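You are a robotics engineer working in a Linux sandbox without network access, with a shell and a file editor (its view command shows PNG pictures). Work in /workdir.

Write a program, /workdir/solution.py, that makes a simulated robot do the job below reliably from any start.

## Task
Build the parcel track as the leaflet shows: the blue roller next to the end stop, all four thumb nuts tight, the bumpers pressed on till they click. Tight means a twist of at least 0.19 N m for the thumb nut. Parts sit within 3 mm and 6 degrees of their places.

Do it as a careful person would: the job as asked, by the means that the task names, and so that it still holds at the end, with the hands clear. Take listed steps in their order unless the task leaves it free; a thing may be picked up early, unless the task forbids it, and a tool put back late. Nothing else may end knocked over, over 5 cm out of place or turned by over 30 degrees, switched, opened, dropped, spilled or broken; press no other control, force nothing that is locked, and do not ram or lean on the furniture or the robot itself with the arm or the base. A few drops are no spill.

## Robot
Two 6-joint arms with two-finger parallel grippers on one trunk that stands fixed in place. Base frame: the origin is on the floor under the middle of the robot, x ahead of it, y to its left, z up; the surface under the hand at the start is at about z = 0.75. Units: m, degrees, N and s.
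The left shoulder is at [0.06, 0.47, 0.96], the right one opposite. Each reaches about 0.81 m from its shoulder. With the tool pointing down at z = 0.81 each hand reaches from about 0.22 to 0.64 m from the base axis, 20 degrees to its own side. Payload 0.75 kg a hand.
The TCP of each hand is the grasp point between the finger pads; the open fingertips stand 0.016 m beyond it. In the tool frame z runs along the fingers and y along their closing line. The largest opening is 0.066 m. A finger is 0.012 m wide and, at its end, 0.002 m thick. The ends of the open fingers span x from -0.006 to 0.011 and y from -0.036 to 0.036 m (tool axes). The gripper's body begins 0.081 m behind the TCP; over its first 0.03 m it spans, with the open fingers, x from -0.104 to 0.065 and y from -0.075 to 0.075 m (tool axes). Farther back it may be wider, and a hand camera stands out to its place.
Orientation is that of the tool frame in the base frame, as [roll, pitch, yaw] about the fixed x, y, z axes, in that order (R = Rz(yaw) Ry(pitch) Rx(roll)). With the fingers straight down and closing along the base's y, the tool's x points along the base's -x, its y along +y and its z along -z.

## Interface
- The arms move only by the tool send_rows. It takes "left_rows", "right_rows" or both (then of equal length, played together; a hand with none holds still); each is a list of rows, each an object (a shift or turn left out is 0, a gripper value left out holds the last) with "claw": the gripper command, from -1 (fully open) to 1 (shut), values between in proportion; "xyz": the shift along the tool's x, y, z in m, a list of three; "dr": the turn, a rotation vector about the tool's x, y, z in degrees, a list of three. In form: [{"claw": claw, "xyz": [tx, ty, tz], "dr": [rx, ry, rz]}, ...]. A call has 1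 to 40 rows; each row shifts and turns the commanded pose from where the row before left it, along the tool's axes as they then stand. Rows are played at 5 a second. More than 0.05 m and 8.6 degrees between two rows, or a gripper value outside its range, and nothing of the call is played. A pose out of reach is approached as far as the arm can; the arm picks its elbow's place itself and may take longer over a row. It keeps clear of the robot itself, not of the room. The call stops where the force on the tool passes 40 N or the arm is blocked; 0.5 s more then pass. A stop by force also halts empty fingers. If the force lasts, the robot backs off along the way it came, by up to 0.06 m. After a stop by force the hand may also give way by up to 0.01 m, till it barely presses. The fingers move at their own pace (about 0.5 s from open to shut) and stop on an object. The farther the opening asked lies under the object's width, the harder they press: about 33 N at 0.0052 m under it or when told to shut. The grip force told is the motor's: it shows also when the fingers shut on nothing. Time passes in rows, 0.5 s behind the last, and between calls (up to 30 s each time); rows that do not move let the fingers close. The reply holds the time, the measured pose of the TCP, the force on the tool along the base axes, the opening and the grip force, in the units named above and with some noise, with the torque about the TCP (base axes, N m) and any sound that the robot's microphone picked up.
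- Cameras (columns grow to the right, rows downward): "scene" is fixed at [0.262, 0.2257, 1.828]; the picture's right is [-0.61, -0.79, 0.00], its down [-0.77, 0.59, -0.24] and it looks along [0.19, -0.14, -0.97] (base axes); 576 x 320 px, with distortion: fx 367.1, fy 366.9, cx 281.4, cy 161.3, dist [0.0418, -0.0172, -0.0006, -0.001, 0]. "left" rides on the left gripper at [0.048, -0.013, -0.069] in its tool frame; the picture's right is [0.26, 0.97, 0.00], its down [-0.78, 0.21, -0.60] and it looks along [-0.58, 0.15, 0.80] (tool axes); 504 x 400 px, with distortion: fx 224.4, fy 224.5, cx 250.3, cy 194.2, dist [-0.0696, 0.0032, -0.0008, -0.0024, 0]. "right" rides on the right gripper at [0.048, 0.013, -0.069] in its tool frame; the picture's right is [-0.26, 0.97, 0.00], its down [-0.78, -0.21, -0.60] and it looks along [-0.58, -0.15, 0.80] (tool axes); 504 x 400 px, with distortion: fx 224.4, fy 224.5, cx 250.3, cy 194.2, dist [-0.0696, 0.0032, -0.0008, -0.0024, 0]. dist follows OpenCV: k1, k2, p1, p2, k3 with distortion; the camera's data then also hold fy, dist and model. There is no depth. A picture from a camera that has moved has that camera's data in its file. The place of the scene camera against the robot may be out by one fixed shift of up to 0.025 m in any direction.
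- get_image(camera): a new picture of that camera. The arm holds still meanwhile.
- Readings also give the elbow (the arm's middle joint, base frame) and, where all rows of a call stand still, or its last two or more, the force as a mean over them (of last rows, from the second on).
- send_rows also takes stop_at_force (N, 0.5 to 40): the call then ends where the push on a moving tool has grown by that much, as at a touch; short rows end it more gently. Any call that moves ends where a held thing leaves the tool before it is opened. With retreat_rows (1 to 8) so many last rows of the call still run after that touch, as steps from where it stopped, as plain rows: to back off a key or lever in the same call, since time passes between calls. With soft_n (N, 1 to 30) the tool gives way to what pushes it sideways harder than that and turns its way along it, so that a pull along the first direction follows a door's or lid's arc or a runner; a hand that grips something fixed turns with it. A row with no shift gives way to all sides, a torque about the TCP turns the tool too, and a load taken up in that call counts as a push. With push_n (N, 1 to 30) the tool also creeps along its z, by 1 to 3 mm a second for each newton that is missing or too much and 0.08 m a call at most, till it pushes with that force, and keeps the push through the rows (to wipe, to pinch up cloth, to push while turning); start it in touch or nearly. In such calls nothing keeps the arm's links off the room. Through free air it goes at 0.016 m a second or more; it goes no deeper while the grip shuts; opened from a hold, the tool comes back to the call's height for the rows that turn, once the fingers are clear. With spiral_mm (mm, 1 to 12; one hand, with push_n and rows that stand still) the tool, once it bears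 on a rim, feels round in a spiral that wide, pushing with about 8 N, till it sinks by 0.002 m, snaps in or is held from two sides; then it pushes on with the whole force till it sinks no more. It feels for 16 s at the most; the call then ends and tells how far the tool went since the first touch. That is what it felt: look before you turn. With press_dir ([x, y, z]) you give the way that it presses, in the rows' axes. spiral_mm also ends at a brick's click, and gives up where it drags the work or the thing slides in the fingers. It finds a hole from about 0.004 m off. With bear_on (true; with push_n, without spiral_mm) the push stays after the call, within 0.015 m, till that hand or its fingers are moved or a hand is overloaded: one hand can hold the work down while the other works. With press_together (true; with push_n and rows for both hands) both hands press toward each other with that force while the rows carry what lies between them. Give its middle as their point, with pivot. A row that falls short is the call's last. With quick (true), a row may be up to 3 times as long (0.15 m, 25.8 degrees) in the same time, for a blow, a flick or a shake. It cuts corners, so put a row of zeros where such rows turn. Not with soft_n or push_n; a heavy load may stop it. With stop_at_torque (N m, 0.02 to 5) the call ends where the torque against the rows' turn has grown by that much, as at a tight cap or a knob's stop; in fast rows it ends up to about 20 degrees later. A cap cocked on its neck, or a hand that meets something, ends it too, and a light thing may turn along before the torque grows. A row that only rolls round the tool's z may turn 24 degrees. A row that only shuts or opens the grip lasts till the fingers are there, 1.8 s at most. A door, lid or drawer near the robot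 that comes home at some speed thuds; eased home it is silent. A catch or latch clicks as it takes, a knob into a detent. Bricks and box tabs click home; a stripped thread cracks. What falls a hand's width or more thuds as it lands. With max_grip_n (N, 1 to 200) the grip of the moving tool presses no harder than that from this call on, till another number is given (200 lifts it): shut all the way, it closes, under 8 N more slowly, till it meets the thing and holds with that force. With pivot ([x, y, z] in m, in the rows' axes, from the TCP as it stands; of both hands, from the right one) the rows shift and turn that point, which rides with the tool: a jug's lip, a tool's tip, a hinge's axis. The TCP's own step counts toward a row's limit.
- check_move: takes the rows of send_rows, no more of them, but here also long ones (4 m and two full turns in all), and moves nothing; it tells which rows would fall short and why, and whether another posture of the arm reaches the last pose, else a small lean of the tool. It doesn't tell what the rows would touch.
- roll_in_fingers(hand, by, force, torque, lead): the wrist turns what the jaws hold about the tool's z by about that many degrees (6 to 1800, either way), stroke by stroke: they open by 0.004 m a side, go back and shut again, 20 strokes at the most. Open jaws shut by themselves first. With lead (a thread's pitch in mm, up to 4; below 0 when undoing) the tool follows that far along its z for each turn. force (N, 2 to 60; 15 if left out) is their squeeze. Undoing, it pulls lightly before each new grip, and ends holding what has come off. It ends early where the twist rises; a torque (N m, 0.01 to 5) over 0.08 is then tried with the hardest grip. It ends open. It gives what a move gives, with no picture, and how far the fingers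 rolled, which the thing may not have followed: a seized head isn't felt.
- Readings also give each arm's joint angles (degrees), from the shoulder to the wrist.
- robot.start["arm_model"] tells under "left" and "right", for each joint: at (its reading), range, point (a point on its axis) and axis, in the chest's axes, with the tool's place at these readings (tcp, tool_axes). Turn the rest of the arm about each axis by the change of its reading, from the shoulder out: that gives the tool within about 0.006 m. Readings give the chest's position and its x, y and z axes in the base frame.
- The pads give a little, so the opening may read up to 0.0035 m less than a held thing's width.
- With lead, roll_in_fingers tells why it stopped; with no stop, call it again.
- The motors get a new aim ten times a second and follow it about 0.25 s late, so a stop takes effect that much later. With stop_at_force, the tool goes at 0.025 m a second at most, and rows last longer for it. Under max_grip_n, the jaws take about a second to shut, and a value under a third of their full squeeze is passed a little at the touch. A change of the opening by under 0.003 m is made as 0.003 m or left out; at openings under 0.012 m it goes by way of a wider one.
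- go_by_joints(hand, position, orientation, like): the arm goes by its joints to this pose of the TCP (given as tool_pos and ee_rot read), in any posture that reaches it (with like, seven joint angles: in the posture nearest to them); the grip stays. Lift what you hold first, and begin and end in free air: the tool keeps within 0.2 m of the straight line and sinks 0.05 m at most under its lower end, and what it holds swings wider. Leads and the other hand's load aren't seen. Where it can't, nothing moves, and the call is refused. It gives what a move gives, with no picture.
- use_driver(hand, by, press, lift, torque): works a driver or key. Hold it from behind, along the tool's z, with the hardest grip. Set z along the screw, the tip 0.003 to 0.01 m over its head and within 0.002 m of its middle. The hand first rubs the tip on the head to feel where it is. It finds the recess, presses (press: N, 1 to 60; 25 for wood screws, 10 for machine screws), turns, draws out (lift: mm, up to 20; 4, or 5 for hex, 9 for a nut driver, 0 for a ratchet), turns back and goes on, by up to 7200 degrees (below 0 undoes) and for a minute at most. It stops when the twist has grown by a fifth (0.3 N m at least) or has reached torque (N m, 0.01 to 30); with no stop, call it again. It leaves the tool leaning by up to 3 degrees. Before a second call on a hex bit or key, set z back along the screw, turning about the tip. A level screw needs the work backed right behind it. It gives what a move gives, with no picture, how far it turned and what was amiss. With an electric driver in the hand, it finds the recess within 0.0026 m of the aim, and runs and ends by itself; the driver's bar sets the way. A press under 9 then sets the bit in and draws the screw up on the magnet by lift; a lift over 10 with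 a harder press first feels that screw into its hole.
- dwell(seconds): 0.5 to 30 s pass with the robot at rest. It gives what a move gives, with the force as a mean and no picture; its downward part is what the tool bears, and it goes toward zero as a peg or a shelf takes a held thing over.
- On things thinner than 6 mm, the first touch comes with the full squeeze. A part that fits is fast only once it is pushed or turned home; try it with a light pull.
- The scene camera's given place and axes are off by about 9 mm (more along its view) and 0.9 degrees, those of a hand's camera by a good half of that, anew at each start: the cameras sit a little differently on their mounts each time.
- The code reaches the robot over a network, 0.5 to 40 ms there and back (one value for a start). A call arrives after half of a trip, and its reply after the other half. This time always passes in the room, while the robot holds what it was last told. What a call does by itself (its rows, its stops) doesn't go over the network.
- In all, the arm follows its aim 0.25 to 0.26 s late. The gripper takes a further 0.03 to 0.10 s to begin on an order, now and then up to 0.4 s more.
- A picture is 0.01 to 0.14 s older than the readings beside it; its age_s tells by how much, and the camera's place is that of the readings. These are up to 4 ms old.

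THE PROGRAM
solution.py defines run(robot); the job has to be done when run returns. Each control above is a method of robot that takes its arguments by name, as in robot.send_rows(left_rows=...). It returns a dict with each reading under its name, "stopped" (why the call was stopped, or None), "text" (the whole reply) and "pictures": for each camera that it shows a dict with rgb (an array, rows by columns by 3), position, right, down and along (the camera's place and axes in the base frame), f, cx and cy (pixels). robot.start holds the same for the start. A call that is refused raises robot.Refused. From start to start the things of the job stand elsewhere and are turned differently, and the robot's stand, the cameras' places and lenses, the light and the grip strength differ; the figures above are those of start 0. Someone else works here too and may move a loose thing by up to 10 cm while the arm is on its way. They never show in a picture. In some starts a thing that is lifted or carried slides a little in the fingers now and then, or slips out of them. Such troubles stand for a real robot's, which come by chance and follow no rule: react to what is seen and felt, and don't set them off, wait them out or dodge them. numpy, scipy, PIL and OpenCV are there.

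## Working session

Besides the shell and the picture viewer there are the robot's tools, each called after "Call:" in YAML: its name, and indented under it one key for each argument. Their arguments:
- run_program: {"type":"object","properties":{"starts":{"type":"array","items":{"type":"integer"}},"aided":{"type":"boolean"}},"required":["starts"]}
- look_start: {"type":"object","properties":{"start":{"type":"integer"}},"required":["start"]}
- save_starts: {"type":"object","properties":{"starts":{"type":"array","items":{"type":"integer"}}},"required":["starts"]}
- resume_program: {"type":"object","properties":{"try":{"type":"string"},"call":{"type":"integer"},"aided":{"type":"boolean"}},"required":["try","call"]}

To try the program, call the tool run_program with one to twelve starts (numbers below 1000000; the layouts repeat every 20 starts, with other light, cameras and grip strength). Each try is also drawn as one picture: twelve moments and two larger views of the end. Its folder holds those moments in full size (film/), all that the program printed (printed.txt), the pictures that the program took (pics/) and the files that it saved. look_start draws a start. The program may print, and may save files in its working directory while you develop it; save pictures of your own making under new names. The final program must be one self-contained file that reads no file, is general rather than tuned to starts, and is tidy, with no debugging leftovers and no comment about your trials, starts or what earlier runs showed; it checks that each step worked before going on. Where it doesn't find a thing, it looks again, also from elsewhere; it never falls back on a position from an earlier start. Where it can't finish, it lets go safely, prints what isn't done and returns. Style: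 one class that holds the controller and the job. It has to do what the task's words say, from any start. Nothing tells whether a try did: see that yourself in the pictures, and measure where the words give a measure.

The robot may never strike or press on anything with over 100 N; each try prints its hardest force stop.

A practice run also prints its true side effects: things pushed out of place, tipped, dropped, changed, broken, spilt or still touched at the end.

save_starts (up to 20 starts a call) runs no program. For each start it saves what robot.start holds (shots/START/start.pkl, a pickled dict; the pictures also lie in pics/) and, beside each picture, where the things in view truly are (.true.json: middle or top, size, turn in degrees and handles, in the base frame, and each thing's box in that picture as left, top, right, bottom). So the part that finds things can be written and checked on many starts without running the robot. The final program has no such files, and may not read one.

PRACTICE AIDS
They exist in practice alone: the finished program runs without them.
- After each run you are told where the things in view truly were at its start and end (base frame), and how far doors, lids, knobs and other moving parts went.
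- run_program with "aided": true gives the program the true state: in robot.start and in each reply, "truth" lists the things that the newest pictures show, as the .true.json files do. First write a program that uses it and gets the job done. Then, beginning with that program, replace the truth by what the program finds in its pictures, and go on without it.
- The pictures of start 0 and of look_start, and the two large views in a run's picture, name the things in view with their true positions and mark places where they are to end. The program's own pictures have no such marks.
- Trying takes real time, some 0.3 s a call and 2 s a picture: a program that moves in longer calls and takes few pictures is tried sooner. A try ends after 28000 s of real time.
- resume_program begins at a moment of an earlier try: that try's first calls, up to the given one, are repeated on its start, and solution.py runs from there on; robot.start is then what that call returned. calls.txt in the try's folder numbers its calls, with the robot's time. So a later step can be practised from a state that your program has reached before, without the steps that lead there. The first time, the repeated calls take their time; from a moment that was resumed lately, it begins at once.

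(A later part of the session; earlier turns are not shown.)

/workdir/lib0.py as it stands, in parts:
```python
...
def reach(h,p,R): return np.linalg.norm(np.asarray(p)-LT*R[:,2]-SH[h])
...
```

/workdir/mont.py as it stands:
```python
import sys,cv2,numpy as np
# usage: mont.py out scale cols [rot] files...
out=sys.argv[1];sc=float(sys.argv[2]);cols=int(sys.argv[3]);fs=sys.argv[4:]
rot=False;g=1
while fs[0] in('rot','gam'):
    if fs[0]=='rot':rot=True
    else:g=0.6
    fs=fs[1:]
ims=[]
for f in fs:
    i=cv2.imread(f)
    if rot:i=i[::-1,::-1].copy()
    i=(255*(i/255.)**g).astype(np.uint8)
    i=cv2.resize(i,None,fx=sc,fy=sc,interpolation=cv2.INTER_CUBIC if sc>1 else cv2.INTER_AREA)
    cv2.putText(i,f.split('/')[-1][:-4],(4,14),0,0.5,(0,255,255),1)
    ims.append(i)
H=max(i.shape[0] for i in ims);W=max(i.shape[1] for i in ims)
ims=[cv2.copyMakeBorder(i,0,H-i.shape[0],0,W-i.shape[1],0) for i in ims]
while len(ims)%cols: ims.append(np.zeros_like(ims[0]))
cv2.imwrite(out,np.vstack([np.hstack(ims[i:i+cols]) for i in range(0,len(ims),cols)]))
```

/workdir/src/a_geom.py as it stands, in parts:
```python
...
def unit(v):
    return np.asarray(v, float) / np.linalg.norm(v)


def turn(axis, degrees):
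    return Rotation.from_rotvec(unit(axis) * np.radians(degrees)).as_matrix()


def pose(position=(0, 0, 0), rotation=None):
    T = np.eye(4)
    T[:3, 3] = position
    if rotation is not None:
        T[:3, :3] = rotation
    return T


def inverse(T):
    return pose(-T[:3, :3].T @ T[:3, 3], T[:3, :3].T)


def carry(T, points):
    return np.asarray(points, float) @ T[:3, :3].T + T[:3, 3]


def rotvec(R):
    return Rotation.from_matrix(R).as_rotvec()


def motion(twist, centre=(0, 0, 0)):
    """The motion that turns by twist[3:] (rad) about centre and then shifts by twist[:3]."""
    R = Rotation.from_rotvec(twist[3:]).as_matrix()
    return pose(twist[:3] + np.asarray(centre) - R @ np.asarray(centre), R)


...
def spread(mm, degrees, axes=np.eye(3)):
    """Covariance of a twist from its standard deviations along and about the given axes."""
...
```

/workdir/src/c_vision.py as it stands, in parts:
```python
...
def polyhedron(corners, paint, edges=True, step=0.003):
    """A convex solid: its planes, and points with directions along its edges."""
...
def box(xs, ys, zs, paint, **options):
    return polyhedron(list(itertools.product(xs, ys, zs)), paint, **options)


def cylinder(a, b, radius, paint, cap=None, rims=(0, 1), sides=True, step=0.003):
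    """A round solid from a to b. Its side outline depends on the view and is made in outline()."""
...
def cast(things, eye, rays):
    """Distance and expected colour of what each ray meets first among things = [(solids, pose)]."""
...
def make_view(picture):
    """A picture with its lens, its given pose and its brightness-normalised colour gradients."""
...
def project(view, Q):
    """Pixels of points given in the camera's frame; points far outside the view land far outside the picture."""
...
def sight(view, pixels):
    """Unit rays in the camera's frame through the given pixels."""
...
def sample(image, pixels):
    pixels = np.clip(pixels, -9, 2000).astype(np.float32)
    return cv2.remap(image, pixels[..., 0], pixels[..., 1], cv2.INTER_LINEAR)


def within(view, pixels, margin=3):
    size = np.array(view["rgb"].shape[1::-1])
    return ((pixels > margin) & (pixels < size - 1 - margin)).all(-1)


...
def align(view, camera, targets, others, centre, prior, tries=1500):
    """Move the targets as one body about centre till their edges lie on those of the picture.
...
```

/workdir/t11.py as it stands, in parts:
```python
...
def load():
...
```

View /workdir/v/m.png

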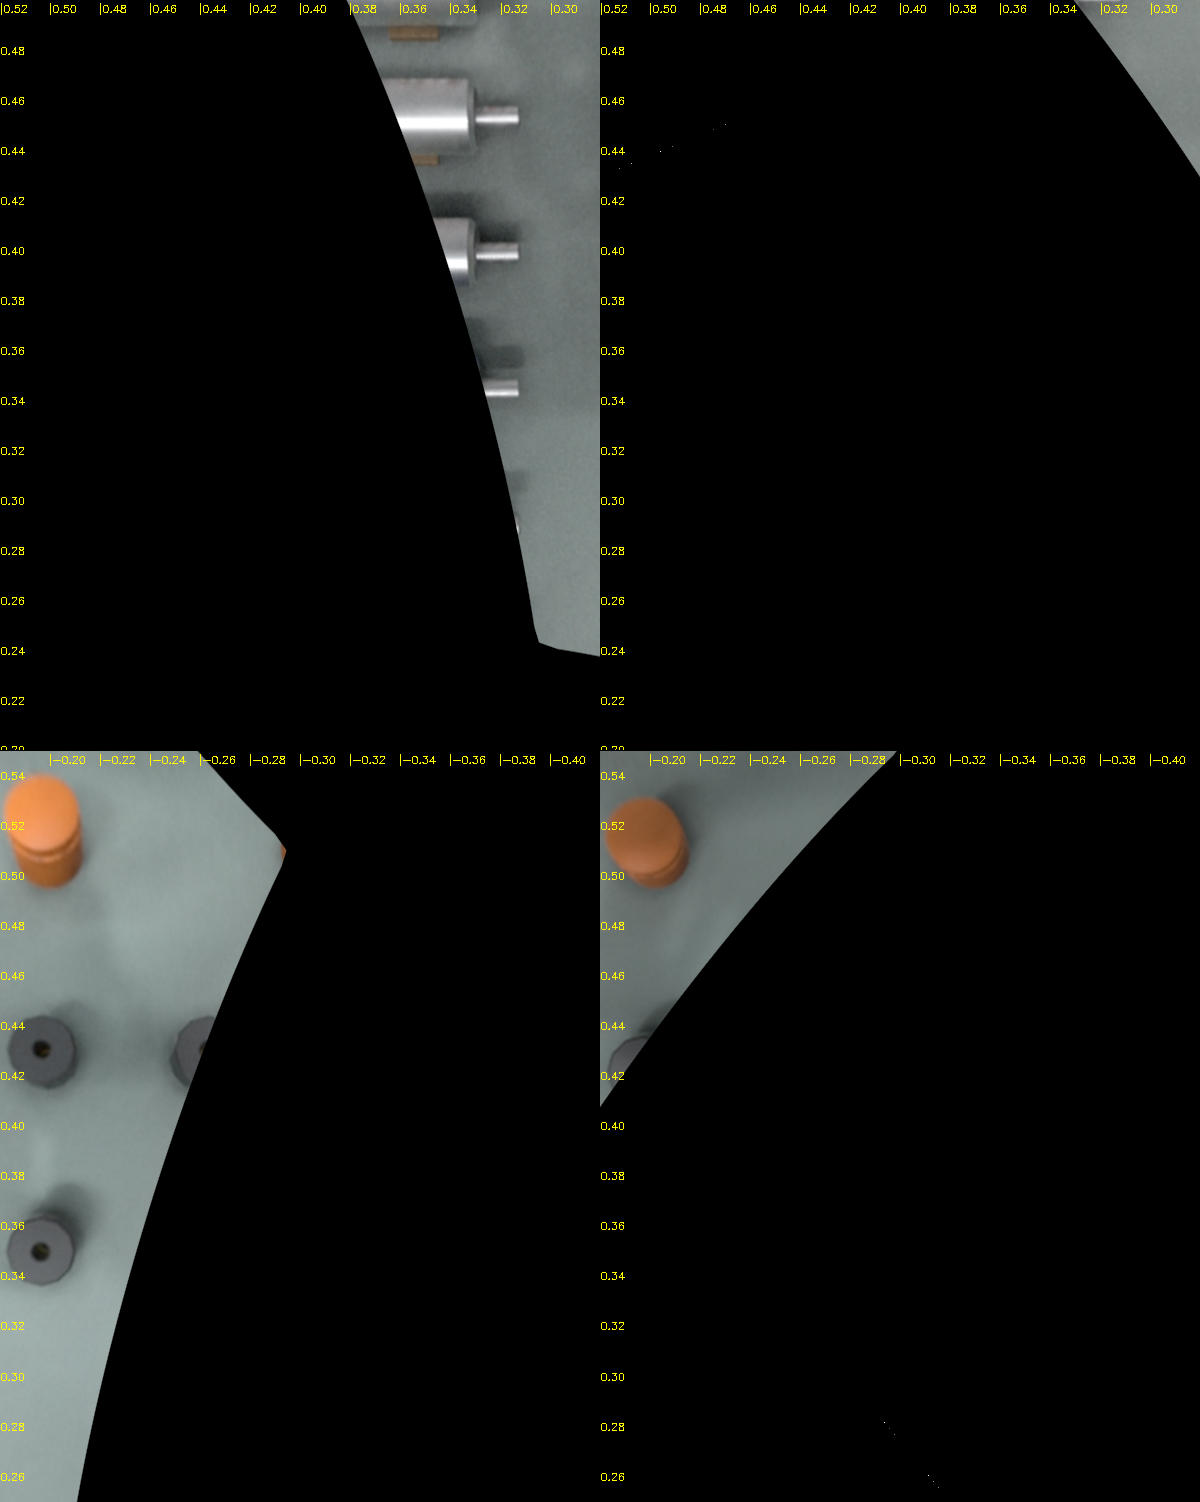

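```bash
cd /workdir && ls runs/004_start10/*.png | tr '\n' ' ' && python3 mont.py v/m.png 1.6 2 rot gam runs/004_start10/p013_left.png runs/004_start10/p014_left.png runs/004_start10/p011_left.png runs/004_start10/p012_left.png
```

```text
runs/004_start10/film.png runs/004_start10/p000_left.png runs/004_start10/p001_left.png runs/004_start10/p002_left.png runs/004_start10/p003_left.png runs/004_start10/p004_left.png runs/004_start10/p005_left.png runs/004_start10/p006_left.png runs/004_start10/p007_left.png runs/004_start10/p008_left.png runs/004_start10/p009_left.png runs/004_start10/p010_left.png runs/004_start10/p011_left.png runs/004_start10/p012_left.png runs/004_start10/p013_left.png runs/004_start10/p014_left.png runs/004_start10/p015_left.png runs/004_start10/p016_right.png runs/004_start10/p017_right.png runs/004_start10/p018_right.png runs/004_start10/p019_right.png runs/004_start10/p020_right.png runs/004_start10/p021_right.png runs/004_start10/p022_right.png runs/004_start10/p023_right.png runs/004_start10/p024_right.png runs/004_start10/p025_right.png runs/004_start10/p026_right.png runs/004_start10/p027_right.png runs/004_start10/p028_right.png runs/004_start10/p029_right.png runs/004_start10/p030_right.png runs/004_start10/p031_right.png runs/004_start10/p032_right.png runs/004_start10/scene.png 
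```

View /workdir/v/m.png

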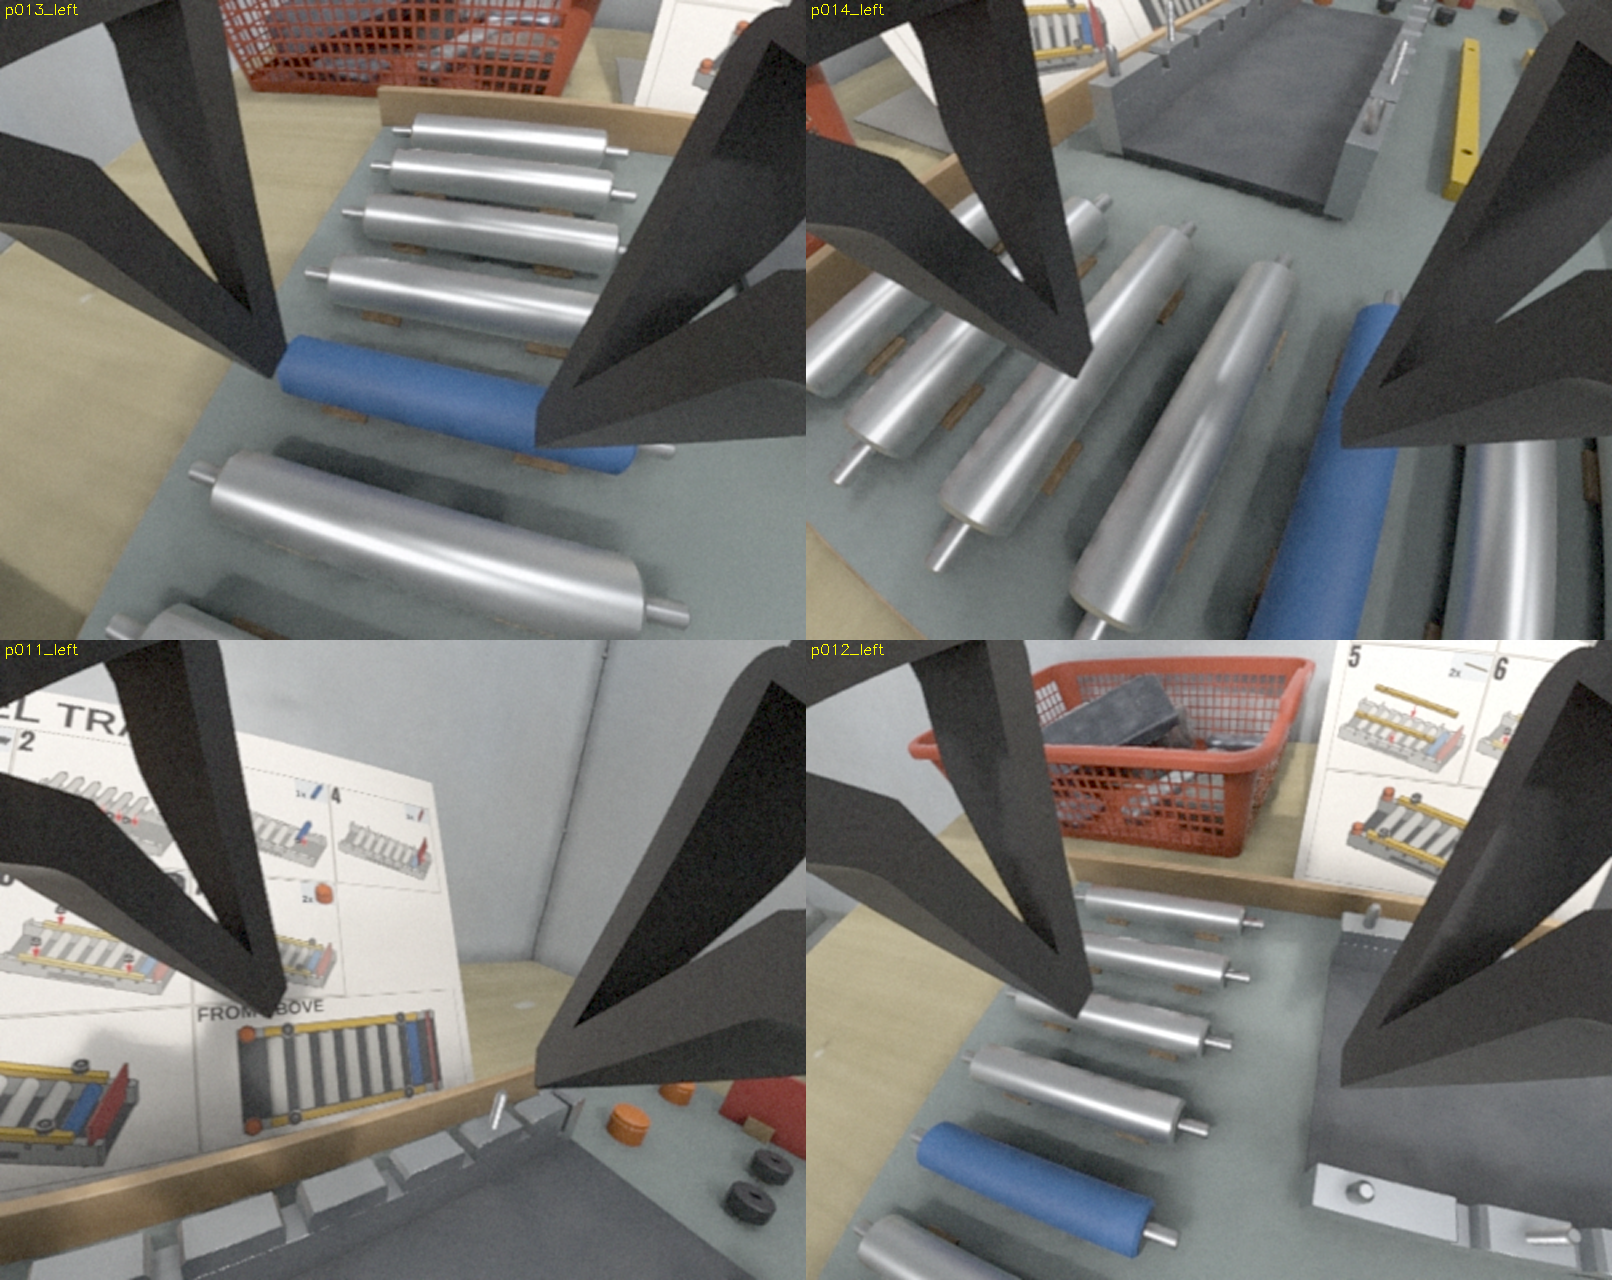

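```bash
cd /workdir && cat > src/b_arm.py <<'E'
# ---------------------------------------------------------------- arm

HANDS = ("left", "right")
SIDE = {"left": 1, "right": -1}
SENSE = {"left": np.array([-1, 1, 1, -1, 1, -1]), "right": np.ones(6)}
UPPER_ARM, FOREARM, WRIST = np.array([0.05955, 0, 0.3]), 0.3, 0.1998
REACH = 0.6015
DOWN = np.diag([-1.0, 1.0, -1.0])
JOINT_RANGE = np.radians([[-100, -60, 14, -150, 10, -168], [100, 64, 160, 150, 120, 168]])
STIFFNESS = np.array([100, 265, 227, 20, 40, 15.0])
DEAD_ZONE = np.radians([0.03, 0.03, 0.05, 0.1, 0.07, 0.15])


def shoulder(hand):
    return pose((0.06, 0.47 * SIDE[hand], 0.96))


def about_y(angle):
    c, s = np.cos(angle), np.sin(angle)
    return np.array([[c, 0, s], [0, 1, 0], [-s, 0, c]])


def about_z(angle):
    c, s = np.cos(angle), np.sin(angle)
    return np.array([[c, -s, 0], [s, c, 0], [0, 0, 1]])


def chain(q):
    """The tool's pose from the shoulder, and the twist that each joint gives it."""
    upper = about_z(q[0]) @ about_y(q[1])
    fore = upper @ about_y(q[2]) @ about_z(q[3])
    tool = fore @ about_y(q[4]) @ about_z(q[5])
    elbow = upper @ UPPER_ARM
    wrist = elbow + FOREARM * fore[:, 2]
    tip = wrist + WRIST * tool[:, 2]
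    axes = np.array([EZ, upper[:, 1], upper[:, 1], fore[:, 2], fore[:, 1], tool[:, 2]])
    levers = np.array([tip, tip, tip - elbow, tip - wrist, tip - wrist, tip - wrist])
    return pose(tip, tool), np.vstack([np.cross(axes, levers).T, axes.T])


def joints_for(T):
    """Joint angles for a tool pose given from the shoulder, elbow up; None where it is out of reach."""
    w = T[:3, 3] - WRIST * T[:3, 2]
    upper, crook = np.linalg.norm(UPPER_ARM), np.arctan2(UPPER_ARM[0], UPPER_ARM[2])
    cosine = (w @ w - upper ** 2 - FOREARM ** 2) / (2 * upper * FOREARM)
    if w @ w > REACH ** 2 or cosine < -1:
        return None
    bend = np.arccos(cosine)
    waist = np.arctan2(w[1], w[0])
    lift = np.arctan2(np.hypot(w[0], w[1]), w[2]) - np.arctan2(FOREARM * np.sin(bend), upper + FOREARM * cosine)
    M = (about_z(waist) @ about_y(lift + bend)).T @ T[:3, :3]
    return np.array([waist, lift - crook, bend + crook, np.arctan2(M[1, 2], M[0, 2]),
                     np.arccos(np.clip(M[2, 2], -1, 1)), np.arctan2(M[2, 1], -M[2, 0])])


def friction_band(q):
    """How far each joint rests from its command after moving up (first row) and down (second row)."""
    radius = np.hypot(0.05955, 0.3) * np.sin(q[1] + 0.196) + FOREARM * np.sin(q[1] + q[2])
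    return np.radians([[-0.2, 0.1, -0.25, -0.3, -0.45, -0.4], [0.2, 4.2 * radius, 1.15, 0.3, 0.5, 0.4]])


def finger(side, opening):
    """One finger in the tool's frame; only the sharp outline near its tip counts as edges."""
    def placed(mm):
        return np.array(mm, float) / 1000 * (1, side, 1) + (0, side * opening / 2, 0)

    heel, toe, back = (-2.2, 0, 16), (7.1, 0, 16), (7.1, 3.1, 16)
    wedge = polyhedron(placed([heel, toe, back, (-2.2, 2, 16), (-25.5, 6.35, -50), (-25.5, 18, -50),
                               (15.65, 20.3, -25), (15.65, 5, -25), (12, 7, -50), (12, 24, -50)]), "robot", edges=False)
    lines = [placed(line) for line in ((heel, (-16.2, 3.8, -23.6)), (heel, toe), (back, (13.9, 16.9, -16.8)))]
    wedge["points"] = np.vstack([np.linspace(a, b, n)[1:-1] for (a, b), n in zip(lines, (42, 14, 42))])
    wedge["tangents"] = np.vstack([[unit(b - a)] * n for (a, b), n in zip(lines, (40, 12, 40))])
    section = ((15.65, -25), (21.5, -42), (24, -50), (21, -58), (12, -85), (-24, -85), (-28, -58), (-25.5, -50))
    root = polyhedron(placed([(x, y, z) for x, z in section for y in (2 - z / 11, 20.3 if z > -30 else 27)]),
                      "robot", edges=False)
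    return [wedge, root]


def palm():
    """Finger rail, motor housing, hand camera and the block opposite it, in the tool's frame."""
    spans = [((-32, 28), (-75, 75), (-125, -81)), ((-36, 32), (-40, 40), (-200, -125)),
             ((30, 66), (-28, 28), (-105, -66)), ((-104, -36), (-27, 27), (-145, -81))]
    return [box(*(np.array(span) / 1000), "robot", edges=False) for span in spans]


E
cat > src/d_parts.py <<'E'
# ---------------------------------------------------------------- the kit

PAINT = dict(mat=((100, 114, 110), (100, 90, 60)), table=((140, 130, 90), (140, 130, 90)),
             wood=((160, 130, 85), (120, 90, 55)), robot=((35, 35, 35), (30, 30, 30)),
             rail=((155, 158, 165), (80, 88, 90)), floor=((72, 72, 82), (40, 40, 45)),
             steel=((170, 170, 172), (130, 132, 135)), peg=((150, 150, 155), (90, 90, 92)),
             black=((30, 30, 32), (25, 25, 27)), blue=((45, 90, 170), (30, 60, 120)),
             guide=((205, 170, 45), (140, 115, 30)), hole=((60, 50, 15), (60, 50, 15)),
             nut=((58, 58, 63), (40, 40, 44)), bore=((15, 15, 15), (15, 15, 15)),
             bumper=((215, 105, 35), (160, 70, 22)), stop=((175, 50, 45), (140, 35, 32)))

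# The frame's origin is its middle at the height of the rails' tops; x runs across it and y along it.
MAT_TOP, RAIL_TOP = 0.758, 0.804
RAIL_X, STUD_Y, PEG_Y, STOP_Y = 0.076, 0.115, 0.184, -0.182
SLOT_Y = 0.046 * np.arange(3, -4, -1)
STUD_TOP, PEG_TOP, FLOOR = 0.0235, 0.017, -0.0365


def frame_solids():
    bottom, groove = MAT_TOP - RAIL_TOP, -0.012
    solids = [box((-0.068, 0.068), (-0.2, 0.2), (bottom, FLOOR), "floor")]
    for x in (-RAIL_X, RAIL_X):
        xs = (x - 0.008, x + 0.008)
        solids.append(box(xs, (STOP_Y + 0.005, 0.2), (bottom, groove), "rail"))
        solids.append(box(xs, (-0.2, STOP_Y - 0.005), (bottom, 0), "rail"))
        sides = [[(0.2, groove), (0.2, 0)]]
        for y in SLOT_Y:
            sides += [[(y + s * 0.0047, groove), (y + s * 0.0047, -0.004), (y + s * 0.0063, 0)] for s in (1, -1)]
        sides.append([(STOP_Y + 0.005, groove), (STOP_Y + 0.005, 0)])
        solids += [polyhedron([(a, b, c) for a in xs for b, c in first + second], "rail")
                   for first, second in zip(sides[::2], sides[1::2])]
        solids += [cylinder((x, y, 0), (x, y, STUD_TOP), 0.0025, "steel", step=0.0015) for y in (-STUD_Y, STUD_Y)]
        solids.append(cylinder((x, PEG_Y, 0), (x, PEG_Y, PEG_TOP), 0.0037, "peg", rims=(0,), step=0.0015))
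    return solids


def bench_solids():
    """Mat, table and the ledge behind them, in the frame's axes."""
    top = MAT_TOP - RAIL_TOP
    return [box((-0.275, 0.115), (-0.44, 0.43), (top - 0.008, top), "mat", edges=False),
            box((-0.29, 0.6), (-0.8, 0.8), (top - 0.05, top - 0.008), "table", edges=False),
            box((0.115, 0.122), (-0.44, 0.43), (top, top + 0.027), "wood", edges=False)]


def roller_solids(paint):
    return [cylinder((-0.065, 0, 0), (0.065, 0, 0), 0.013, paint, cap="black", step=0.002),
            cylinder((-0.083, 0, 0), (0.083, 0, 0), 0.0028, "steel", step=0.002)]


def bore(x, top, radius, paint):
    return cylinder((x, 0, top - 0.002), (x, 0, top + 0.00005), radius, paint, rims=(1,), sides=False, step=0.001)


# Each part has its origin in its middle, its length along x and its width, between the fingers, along y.
KINDS = dict(
    steel=dict(solids=roller_solids("steel"), count=6, size=(0.166, 0.026, 0.026), spins=EX),
    blue=dict(solids=roller_solids("blue"), count=1, size=(0.166, 0.026, 0.026), spins=EX),
    stop=dict(solids=[box((-0.083, 0.083), (-0.003, 0.003), (-0.031, 0.031), "stop")],
              count=1, size=(0.166, 0.006, 0.062), spins=None),
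    guide=dict(solids=[box((-0.155, 0.155), (-0.0075, 0.0075), (-0.007, 0.007), "guide")]
               + [bore(x, 0.007, 0.0037, "hole") for x in (-STUD_Y, STUD_Y)],
               count=2, size=(0.31, 0.015, 0.014), spins=None),
    nut=dict(solids=[cylinder((0, 0, -0.0025), (0, 0, 0.009), 0.0126, "nut", step=0.0015),
                     cylinder((0, 0, -0.009), (0, 0, -0.0025), 0.008, "nut", rims=(), sides=False),
                     bore(0, 0.009, 0.0032, "bore")],
             count=4, size=(0.025, 0.025, 0.018), spins=EZ),
    bumper=dict(solids=[cylinder((0, 0, -0.011), (0, 0, 0.011), 0.0126, "bumper", step=0.0015)],
                count=2, size=(0.025, 0.025, 0.022), spins=EZ))


E
cat >> src/c_vision.py <<'E'
def tone(colours):
    """Colours as logarithmic brightness and two weightier hue differences."""
    r, g, b = np.moveaxis(np.log(np.asarray(colours, np.float32) + 8), -1, 0)
    return np.stack([(r + g + b) / 3, 1.6 * (r - g), 1.2 * (g - b)], -1).astype(np.float32)


def search(view, camera, solids, height, region, yaws, hidden=None, cell=0.002):
    """Look for a thing that lies on the mat, by comparing the picture's ground plan with rendered templates.

    region is ((x from, x to), (y from, y to)). Returns the grid's points with the best score and yaw at each."""
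    radius = max(np.linalg.norm(s["hull"], axis=1).max() for s in solids) + 0.012
    xs, ys = (np.arange(a - radius, b + radius, cell) for a, b in region)
    grid = np.stack(np.meshgrid(xs, ys, [height], indexing="ij"), -1)[:, :, 0]
    pixels = project(view, carry(inverse(camera), grid))
    seen = within(view, pixels)
    if hidden is not None:
        seen &= sample(hidden, pixels) == 0
    plan = (tone(sample(view["rgb"], pixels)) - view["ground"]) * seen[..., None]
    power = (plan ** 2).sum(-1)
    middle = np.r_[np.mean(region, axis=1), height]
    steps = np.arange(-round(radius / cell), round(radius / cell) + 1) * cell
    patch = np.stack(np.meshgrid(steps, steps, [0], indexing="ij"), -1)[:, :, 0]
    rays = (patch + middle - camera[:3, 3]).reshape(-1, 3)
    rays /= np.linalg.norm(rays, axis=1, keepdims=True)
    blur = max(0.6, 0.7 * np.linalg.norm(middle - camera[:3, 3]) / view["focal"][0] / cell)
    best, angle = np.zeros(seen.shape), np.zeros(seen.shape)

    def slide(image, kernel):
        return cv2.filter2D(image, -1, np.ascontiguousarray(kernel, np.float32), borderType=cv2.BORDER_CONSTANT)

    for yaw in yaws:
        colour = cast([(solids, pose(middle, turn(EZ, yaw)))], camera[:3, 3], rays)[1].reshape(patch.shape)
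        body = ~np.isnan(colour[..., 0])
        colour[~body] = PAINT["mat"][0]
        template = tone(cv2.GaussianBlur(colour, (0, 0), blur)) - tone(PAINT["mat"][0])
        window = cv2.dilate(body.astype(np.float32), disc(round(0.007 / cell)))
        match = sum(slide(np.ascontiguousarray(plan[..., c]), template[..., c] * window) for c in range(3))
        score = 2 * match / (slide(power, window) + ((template ** 2).sum(-1) * window).sum())
        angle[score > best] = yaw
        best = np.maximum(best, score)
    inside = np.all([(grid[..., k] >= a) & (grid[..., k] <= b) for k, (a, b) in enumerate(region)], axis=0)
    peaks = inside & (best > 0.25) & (best >= cv2.dilate(best, disc(3)))
    order = np.argsort(-best[peaks])[:60]
    return [(score, pose(point, turn(EZ, yaw)))
            for score, point, yaw in zip(best[peaks][order], grid[peaks][order], angle[peaks][order])]


def disc(radius):
    return cv2.getStructuringElement(cv2.MORPH_ELLIPSE, (2 * radius + 1, 2 * radius + 1))


def ground_tone(view, camera, region):
    """The commonest colour in a region of the bench, which is that of the mat."""
    grid = np.stack(np.meshgrid(*(np.linspace(a, b, 40) for a, b in region), [MAT_TOP]), -1)[:, :, 0]
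    pixels = project(view, carry(inverse(camera), grid))
    tones = tone(sample(cv2.blur(view["rgb"], (3, 3)), pixels))[within(view, pixels)]
    if not len(tones):
        return tone(PAINT["mat"][0])
    near = np.linalg.norm(tones[::4, None] - tones[None], axis=2) < 0.15
    greenish = np.clip(1 - 3 * (tones[::4, 1] - np.median(tones[:, 1])), 0.2, 2)
    return np.median(tones[near[(near.sum(1) * greenish).argmax()]], axis=0)


E
cat > dev2.py <<'E'
import pickle,json,glob,sys,time
for f in ('a_geom','c_vision','b_arm','d_parts'): exec(open(f'/workdir/src/{f}.py').read())
np.set_printoptions(precision=4,suppress=True,linewidth=170)
NAMES={'steel roller':'steel','brake roller':'blue','side guide':'guide','thumb nut':'nut','entry bumper':'bumper','end stop':'stop'}
def truth(s):
    T={}
    for c in('scene','left','right'):
        for t in json.load(open(f'/workdir/shots/{s}/pics/000_{c}.true.json'))['things']: T[(NAMES[t['name']],tuple(t['centre']))]=t['yaw']
    F=[np.array(c)+(.06,.39,.015) for (n,c) in T if n=='stop'][0]
    return [(n,np.array(c),y) for (n,c),y in T.items()],F
def tile(ims,cols,out='/workdir/v/m.png'):
    ims=list(ims);H=max(i.shape[0] for i in ims);W=max(i.shape[1] for i in ims)
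    ims=[cv2.copyMakeBorder(i,0,H-i.shape[0],0,W-i.shape[1],0) for i in ims]
    while len(ims)%cols: ims.append(np.zeros_like(ims[0]))
    cv2.imwrite(out,np.vstack([np.hstack(ims[i:i+cols]) for i in range(0,len(ims),cols)]))
def bright(v,sc=1):
    im=(255*(v['rgb']/np.percentile(v['rgb'],99)).clip(0,1)**.7).astype(np.uint8)[:,:,::-1]
    return cv2.resize(im,None,fx=sc,fy=sc,interpolation=cv2.INTER_CUBIC)
E
cat > t14.py <<'E'
from dev2 import *
FS=frame_solids();BS=bench_solids()
for s in range(20):
    t0=time.time()
    d=pickle.load(open(f'shots/{s}/start.pkl','rb'));v=make_view(d['pictures']['scene']);cam=v['given'];th,F=truth(s)
    v['ground']=ground_tone(v,cam,((.3,.65),(-.4,.4)))
    r=search(v,cam,FS,RAIL_TOP,((.36,.72),(-.22,.22)),range(-12,13,4),cell=.004)
    T=r[0][1];yaw=np.degrees(rotvec(T[:3,:3])[2])
    fit=align(v,cam,[(FS,T)],[(BS,T)],T[:3,3],spread((8,8,8),(1,1,2)))
    T2=motion(fit['twist'],T[:3,3])@T
    print(s,np.round(v['ground'],2),'%.2f %.2f'%(r[0][0],r[1][0] if len(r)>1 else 0),np.round((T[:3,3]-F)*1e3),round(yaw),'fit %.2f %d'%(fit['share'],fit['count']),np.round((T2[:3,3]-F)*1e3),'%.1fs'%(time.time()-t0),end=' ')
    cam=pose(F)@inverse(T2)@cam
    for k,K in KINDS.items():
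        r=search(v,cam,K['solids'],MAT_TOP+K['size'][2]/2,((F[0]-.27,F[0]+.11),(F[1]-.43,F[1]+.42)),[0] if k in('nut','bumper') else range(0,180,10),cell=.0025)
        tr=[c for n,c,y in th if n==k];good=[(sc,min(np.linalg.norm(T[:3,3]-c) for c in tr)) for sc,T in r]
        g=[sc for sc,e in good if e<.02][:K['count']];b=[sc for (sc,e),(_,T) in zip(good,r) if e>.03+K['size'][0]/2 and (abs(T[0,3]-F[0])>.095 or abs(T[1,3]-F[1])>.21)]
        print('%s %d:%.2f/%.2f'%(k[:3],len(g),min(g+[1]),max(b+[0])),end=' ')
    print('%.1fs'%(time.time()-t0),flush=True)
E
python3 t14.py
```

```text
0 [ 4.44 -0.2   0.06] 0.74 0.71 [  6. -18.   0.] 0 fit 0.69 461 [  6. -14.   8.] 1.6s ste 5:0.33/0.41 blu 1:0.89/0.00 sto 1:0.83/0.40 gui 2:0.63/0.46 nut 4:0.73/0.77 bum 2:0.91/0.67 4.1s
1 [ 4.33 -0.07  0.09] 0.73 0.71 [-6. 16.  0.] 0 fit 0.63 372 [-8. 18.  4.] 0.9s ste 0:1.00/0.58 blu 1:0.83/0.00 sto 1:0.81/0.38 gui 2:0.26/0.43 nut 4:0.91/0.81 bum 2:0.91/0.68 3.6s
2 [ 4.39 -0.07  0.08] 0.78 0.74 [-12.  10.   0.] 0 fit 0.72 380 [ -8.   5. -18.] 1.1s ste 6:0.38/0.62 blu 1:0.87/0.00 sto 1:0.82/0.39 gui 2:0.68/0.45 nut 4:0.88/0.74 bum 2:0.92/0.65 3.7s
3 [ 4.52 -0.14 -0.01] 0.71 0.65 [-14.  16.   0.] 0 fit 0.64 356 [-11.  21.  -9.] 1.3s ste 4:0.52/0.66 blu 1:0.90/0.00 sto 1:0.72/0.28 gui 2:0.32/0.42 nut 2:0.67/0.83 bum 2:0.86/0.67 4.3s
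4 [ 4.32 -0.17  0.05] 0.74 0.68 [20.  0.  0.] 0 fit 0.55 275 [ 24.   6. -14.] 1.1s ste 6:0.26/0.55 blu 1:0.88/0.00 sto 1:0.79/0.42 gui 2:0.28/0.40 nut 4:0.93/0.77 bum 2:0.91/0.69 3.5s
5 [ 4.05 -0.03 -0.01] 0.36 0.00 [  0. -12.   0.] 0 fit 0.71 388 [  2. -14.  -8.] 0.9s ste 6:0.64/0.62 blu 1:0.87/0.00 sto 1:0.65/0.00 gui 2:0.82/0.39 nut 2:0.28/0.78 bum 2:0.80/0.70 3.7s
6 [ 4.41 -0.15  0.02] 0.73 0.65 [12. -2.  0.] 0 fit 0.71 390 [9. 3. 5.] 1.1s ste 6:0.46/0.42 blu 1:0.89/0.00 sto 1:0.83/0.49 gui 2:0.95/0.46 nut 4:0.74/0.77 bum 1:0.89/0.69 3.7s
7 [4.25 0.01 0.06] 0.44 0.42 [-6. -6.  0.] 4 fit 0.36 189 [ -2. -11.  -5.] 1.1s ste 5:0.34/0.56 blu 1:0.61/0.00 sto 1:0.79/0.28 gui 2:0.77/0.41 nut 1:0.54/0.77 bum 2:0.56/0.70 4.3s
8 [ 4.08 -0.13 -0.03] 0.39 0.00 [-12.  -6.   0.] 0 fit 0.65 382 [-11.  -5.  -5.] 1.1s ste 6:0.61/0.76 blu 1:0.83/0.00 sto 1:0.77/0.25 gui 2:0.30/0.39 nut 4:0.28/0.63 bum 2:0.83/0.73 3.7s
9 [ 4.3  -0.19 -0.03] 0.69 0.53 [  8. -32.   0.] 0 fit 0.41 201 [ 12. -33. -10.] 0.9s ste 6:0.41/0.59 blu 1:0.49/0.00 sto 1:0.69/0.41 gui 2:0.33/0.39 nut 4:0.89/0.76 bum 2:0.90/0.66 3.5s
10 [ 4.24  0.   -0.02] 0.31 0.30 [ -38. -142.    0.] -12 fit 0.11 70 [ -31. -140.    2.] 1.0s ste 0:1.00/0.50 blu 0:1.00/0.00 sto 0:1.00/0.44 gui 0:1.00/0.32 nut 1:0.62/0.76 bum 0:1.00/0.86 3.7s
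11 [ 4.09 -0.05  0.09] 0.72 0.48 [4. 2. 0.] 0 fit 0.66 349 [  9.   1. -13.] 1.0s ste 5:0.42/0.46 blu 1:0.88/0.00 sto 1:0.70/0.39 gui 2:0.70/0.38 nut 4:0.85/0.74 bum 2:0.85/0.70 3.7s
12 [ 4.02 -0.02  0.01] 0.36 0.33 [10.  2.  0.] 0 fit 0.62 346 [ 14.   2. -12.] 1.1s ste 5:0.50/0.59 blu 0:1.00/0.00 sto 1:0.66/0.00 gui 2:0.75/0.43 nut 3:0.69/0.74 bum 2:0.63/0.73 4.6s
13 [ 4.38 -0.06  0.1 ] 0.74 0.70 [-16. -22.   0.] 0 fit 0.66 359 [-11. -26. -18.] 1.0s ste 6:0.59/0.62 blu 1:0.88/0.00 sto 1:0.82/0.39 gui 1:0.43/0.42 nut 4:0.77/0.75 bum 2:0.91/0.64 3.3s
14 [ 4.4  -0.24 -0.04] 0.74 0.68 [  0. -22.   0.] 0 fit 0.64 383 [  2. -22.   2.] 1.2s ste 6:0.45/0.44 blu 1:0.88/0.00 sto 1:0.89/0.38 gui 1:0.82/0.42 nut 4:0.85/0.81 bum 2:0.92/0.69 4.2sTraceback (most recent call last):
  File "/workdir/t14.py", line 8, in <module>
    T=r[0][1];yaw=np.degrees(rotvec(T[:3,:3])[2])
      ~^^^
IndexError: list index out of range
```

```bash
cd /workdir && cat > t15.py <<'E'
from dev2 import *
ims=[]
for s in (0,1,3,5,7,9,10,12,15):
    d=pickle.load(open(f'shots/{s}/start.pkl','rb'));v=make_view(d['pictures']['scene']);cam=v['given'];th,F=truth(s)
    X,Y=np.meshgrid(np.arange(F[0]+.2,F[0]-.35,-.0018),np.arange(F[1]+.5,F[1]-.5,-.0018),indexing='ij')
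    im=sample(bright(v).astype(np.uint8),project(v,carry(inverse(cam),np.stack([X,Y,0*X+.765],-1))))
    cv2.putText(im,'%d %s'%(s,np.round(cam[:3,3],2)),(4,14),0,.5,(0,255,255));ims.append(im)
tile(ims,3)
E
python3 t15.py
```

```text
(no output)
```

View /workdir/v/m.png

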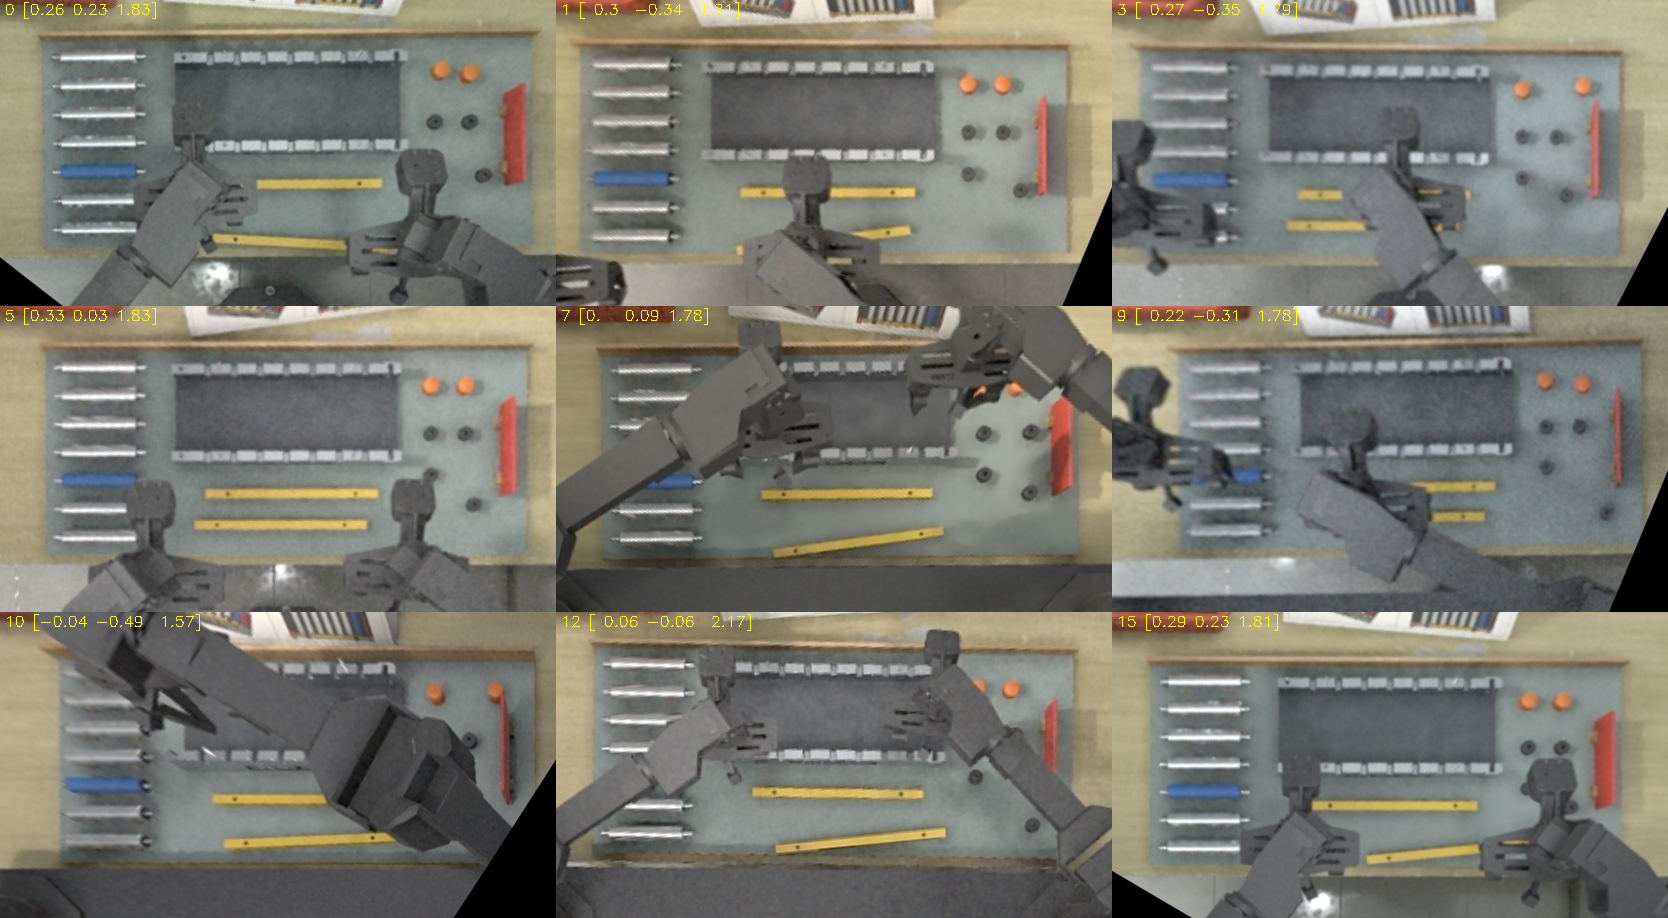

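```bash
cd /workdir && python3 - <<'E'
s=open('src/c_vision.py').read()
i=s.index('def ground_tone')
s=s[:i]+'''def ground_tone(view, camera, region):
    """The colour of the mat, which is the greenest large patch in a region of the bench."""
    grid = np.stack(np.meshgrid(*(np.linspace(a, b, 70) for a, b in region), [MAT_TOP]), -1)[:, :, 0]
    pixels = project(view, carry(inverse(camera), grid))
    tones = tone(sample(cv2.blur(view["rgb"], (5, 5)), pixels))[within(view, pixels)]
    if len(tones) < 20:
        return tone(PAINT["mat"][0])
    order = np.argsort(tones[:, 1])
    return np.median(tones[order[len(order) // 20:len(order) // 4]], axis=0)


'''
open('src/c_vision.py','w').write(s)
E
cat > t16.py <<'E'
from dev2 import *
import dev2,collections
FS=frame_solids();BS=bench_solids()
real=dict(PAINT);names=list(PAINT)
def ids(things,v,cam):
    for i,n in enumerate(names): PAINT[n]=((i,1,0),(i,0,0))
    uv=np.stack(np.meshgrid(np.arange(v['rgb'].shape[1]),np.arange(v['rgb'].shape[0])),-1)
    c=cast(things,cam[:3,3],sight(v,uv).reshape(-1,3)@cam[:3,:3].T)[1].reshape(v['rgb'].shape);PAINT.update(real);return np.nan_to_num(c,nan=-1)
out=collections.defaultdict(list)
def acc(v,cam,F,th,tag,blind=None):
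    things=[(FS,pose(F)),(BS,pose(F))]+[(KINDS[n]['solids'],pose(c,turn(EZ,y+90))) for n,c,y in th]
    c=ids(things,v,cam);t=tone(v['rgb']);ok=np.ones(c.shape[:2],bool) if blind is None else blind==0
    g=np.median(t[(c[...,0]==0)&ok],0) if blind is not None else v['ground']
    for i,n in enumerate(names):
        for top in(0,1):
            m=(np.round(c[...,0])==i)&((c[...,1]>.5)==top)&ok
            if blind is not None: m=cv2.erode(m.astype(np.uint8),np.ones((3,3)))>0
            if m.sum()>12: out[n,top,tag].append(np.median(t[m],0)-g)
for s in(0,2,5,6,8,11,13,14,15):
    d=pickle.load(open(f'shots/{s}/start.pkl','rb'));v=make_view(d['pictures']['scene']);cam=v['given'];th,F=truth(s)
    v['ground']=ground_tone(v,cam,((.3,.65),(-.4,.4)))
    r=search(v,cam,FS,RAIL_TOP,((.36,.72),(-.22,.22)),range(-12,13,4),cell=.004);T=r[0][1]
    cam=pose(F)@inverse(T)@cam
    fit=align(v,cam,[(FS,pose(F))]+[(KINDS[n]['solids'],pose(c,turn(EZ,y+90))) for n,c,y in th],[(BS,pose(F))],F,spread(8,1));cam=inverse(motion(fit['twist'],F))@cam
    print(s,r[0][0],fit['share']);acc(v,cam,F,th,'scene')
par,cams=pickle.load(open('v/res3.pkl','rb'));res=pickle.load(open('v/res.pkl','rb'));th,F=truth(10)
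for f,cam in list(cams.items())[::2]:
    v=make_view(pickle.load(open(f,'rb'))['pictures']['left' if 'left' in f else 'right']);acc(v,cam,F,th,'hand',res[f][1])
m0=tone(real['mat'][0])
def rgb(t):
    t=t+m0;g=t[0]-(t[1]/1.6-t[2]/1.2)/3;return np.round(np.exp([g+t[1]/1.6,g,g-t[2]/1.2])-8)
for k in sorted(out): print(k,len(out[k]),rgb(np.median(out[k],0)),np.round(np.std(out[k],0),2))
E
python3 t16.py
```

```text
0 0.7446615695953369 0.5514285714285714
2 0.785722553730011 0.6442857142857142
5 0.7998544573783875 0.5242857142857142
6 0.7413691282272339 0.4785714285714286
8 0.7089981436729431 0.5157142857142857
11 0.7276802062988281 0.5957142857142858
13 0.7430452704429626 0.6242857142857143
14 0.7454118728637695 0.4828571428571429
15 0.7743282318115234 0.49714285714285716
('black', 0, 'hand') 7 [44. 49. 48.] [0.37 0.03 0.01]
('black', 0, 'scene') 9 [74. 80. 79.] [0.15 0.02 0.01]
('blue', 0, 'hand') 3 [ 38.  62. 100.] [0.18 0.04 0.01]
('blue', 0, 'scene') 9 [ 44.  69. 105.] [0.06 0.05 0.03]
('blue', 1, 'hand') 3 [ 63. 107. 175.] [0.05 0.06 0.02]
('blue', 1, 'scene') 9 [ 54.  88. 142.] [0.05 0.02 0.01]
('bore', 1, 'hand') 5 [11. 12. 13.] [0.34 0.03 0.04]
('bore', 1, 'scene') 6 [33. 35. 35.] [0.19 0.05 0.03]
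('bumper', 0, 'hand') 8 [126.  64.  28.] [0.18 0.04 0.08]
('bumper', 0, 'scene') 9 [140.  80.  47.] [0.25 0.06 0.09]
('bumper', 1, 'hand') 6 [204. 104.  47.] [0.08 0.03 0.06]
('bumper', 1, 'scene') 9 [197. 109.  59.] [0.13 0.1  0.11]
('floor', 0, 'hand') 3 [32. 37. 36.] [0.17 0.02 0.  ]
('floor', 0, 'scene') 1 [51. 58. 57.] [0. 0. 0.]
('floor', 1, 'hand') 13 [71. 77. 79.] [0.13 0.01 0.  ]
('floor', 1, 'scene') 9 [64. 69. 72.] [0.03 0.01 0.01]
('guide', 0, 'hand') 11 [100. 113. 109.] [0.11 0.04 0.01]
('guide', 0, 'scene') 8 [ 95. 100.  94.] [0.05 0.03 0.01]
('guide', 1, 'hand') 10 [100. 112. 109.] [0.16 0.03 0.03]
('guide', 1, 'scene') 9 [93. 99. 94.] [0.04 0.02 0.01]
('hole', 1, 'hand') 7 [ 98. 111. 107.] [0.08 0.05 0.02]
('hole', 1, 'scene') 7 [83. 88. 84.] [0.11 0.03 0.02]
('mat', 0, 'scene') 8 [73. 76. 73.] [0.2  0.04 0.03]
('mat', 1, 'hand') 13 [100. 114. 110.] [0. 0. 0.]
('mat', 1, 'scene') 9 [ 91. 102.  98.] [0.04 0.   0.  ]
('nut', 0, 'hand') 7 [25. 29. 28.] [0.15 0.03 0.01]
('nut', 0, 'scene') 9 [46. 52. 50.] [0.21 0.02 0.01]
('nut', 1, 'hand') 6 [47. 49. 51.] [0.05 0.02 0.01]
('nut', 1, 'scene') 9 [52. 56. 56.] [0.08 0.02 0.01]
('peg', 0, 'hand') 9 [93. 97. 95.] [0.21 0.04 0.03]
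('peg', 0, 'scene') 1 [88. 92. 90.] [0. 0. 0.]
('peg', 1, 'hand') 5 [112. 119. 117.] [0.16 0.06 0.04]
('rail', 0, 'hand') 13 [65. 72. 73.] [0.17 0.01 0.02]
('rail', 0, 'scene') 9 [59. 66. 67.] [0.08 0.02 0.01]
('rail', 1, 'hand') 13 [142. 151. 153.] [0.09 0.01 0.01]
('rail', 1, 'scene') 9 [148. 159. 162.] [0.08 0.01 0.01]
('steel', 0, 'hand') 12 [109. 116. 115.] [0.2  0.03 0.01]
('steel', 0, 'scene') 9 [87. 94. 92.] [0.06 0.02 0.01]
('steel', 1, 'hand') 10 [138. 146. 146.] [0.15 0.01 0.01]
('steel', 1, 'scene') 9 [142. 148. 148.] [0.04 0.01 0.01]
('stop', 0, 'hand') 6 [107.  39.  33.] [0.11 0.25 0.03]
('stop', 0, 'scene') 9 [145.  55.  47.] [0.18 0.15 0.02]
('stop', 1, 'hand') 2 [170.  66.  57.] [0.05 0.02 0.01]
('stop', 1, 'scene') 9 [156.  76.  69.] [0.16 0.09 0.05]
('table', 0, 'scene') 8 [79. 82. 78.] [0.12 0.02 0.03]
('table', 1, 'hand') 13 [158. 154. 142.] [0.12 0.03 0.11]
('table', 1, 'scene') 9 [147. 142. 110.] [0.05 0.01 0.04]
('wood', 0, 'hand') 13 [83. 70. 48.] [0.14 0.03 0.02]
('wood', 0, 'scene') 9 [76. 79. 71.] [0.05 0.09 0.07]
('wood', 1, 'hand') 11 [90. 74. 48.] [0.12 0.01 0.02]
('wood', 1, 'scene') 9 [86. 71. 47.] [0.04 0.03 0.04]
```

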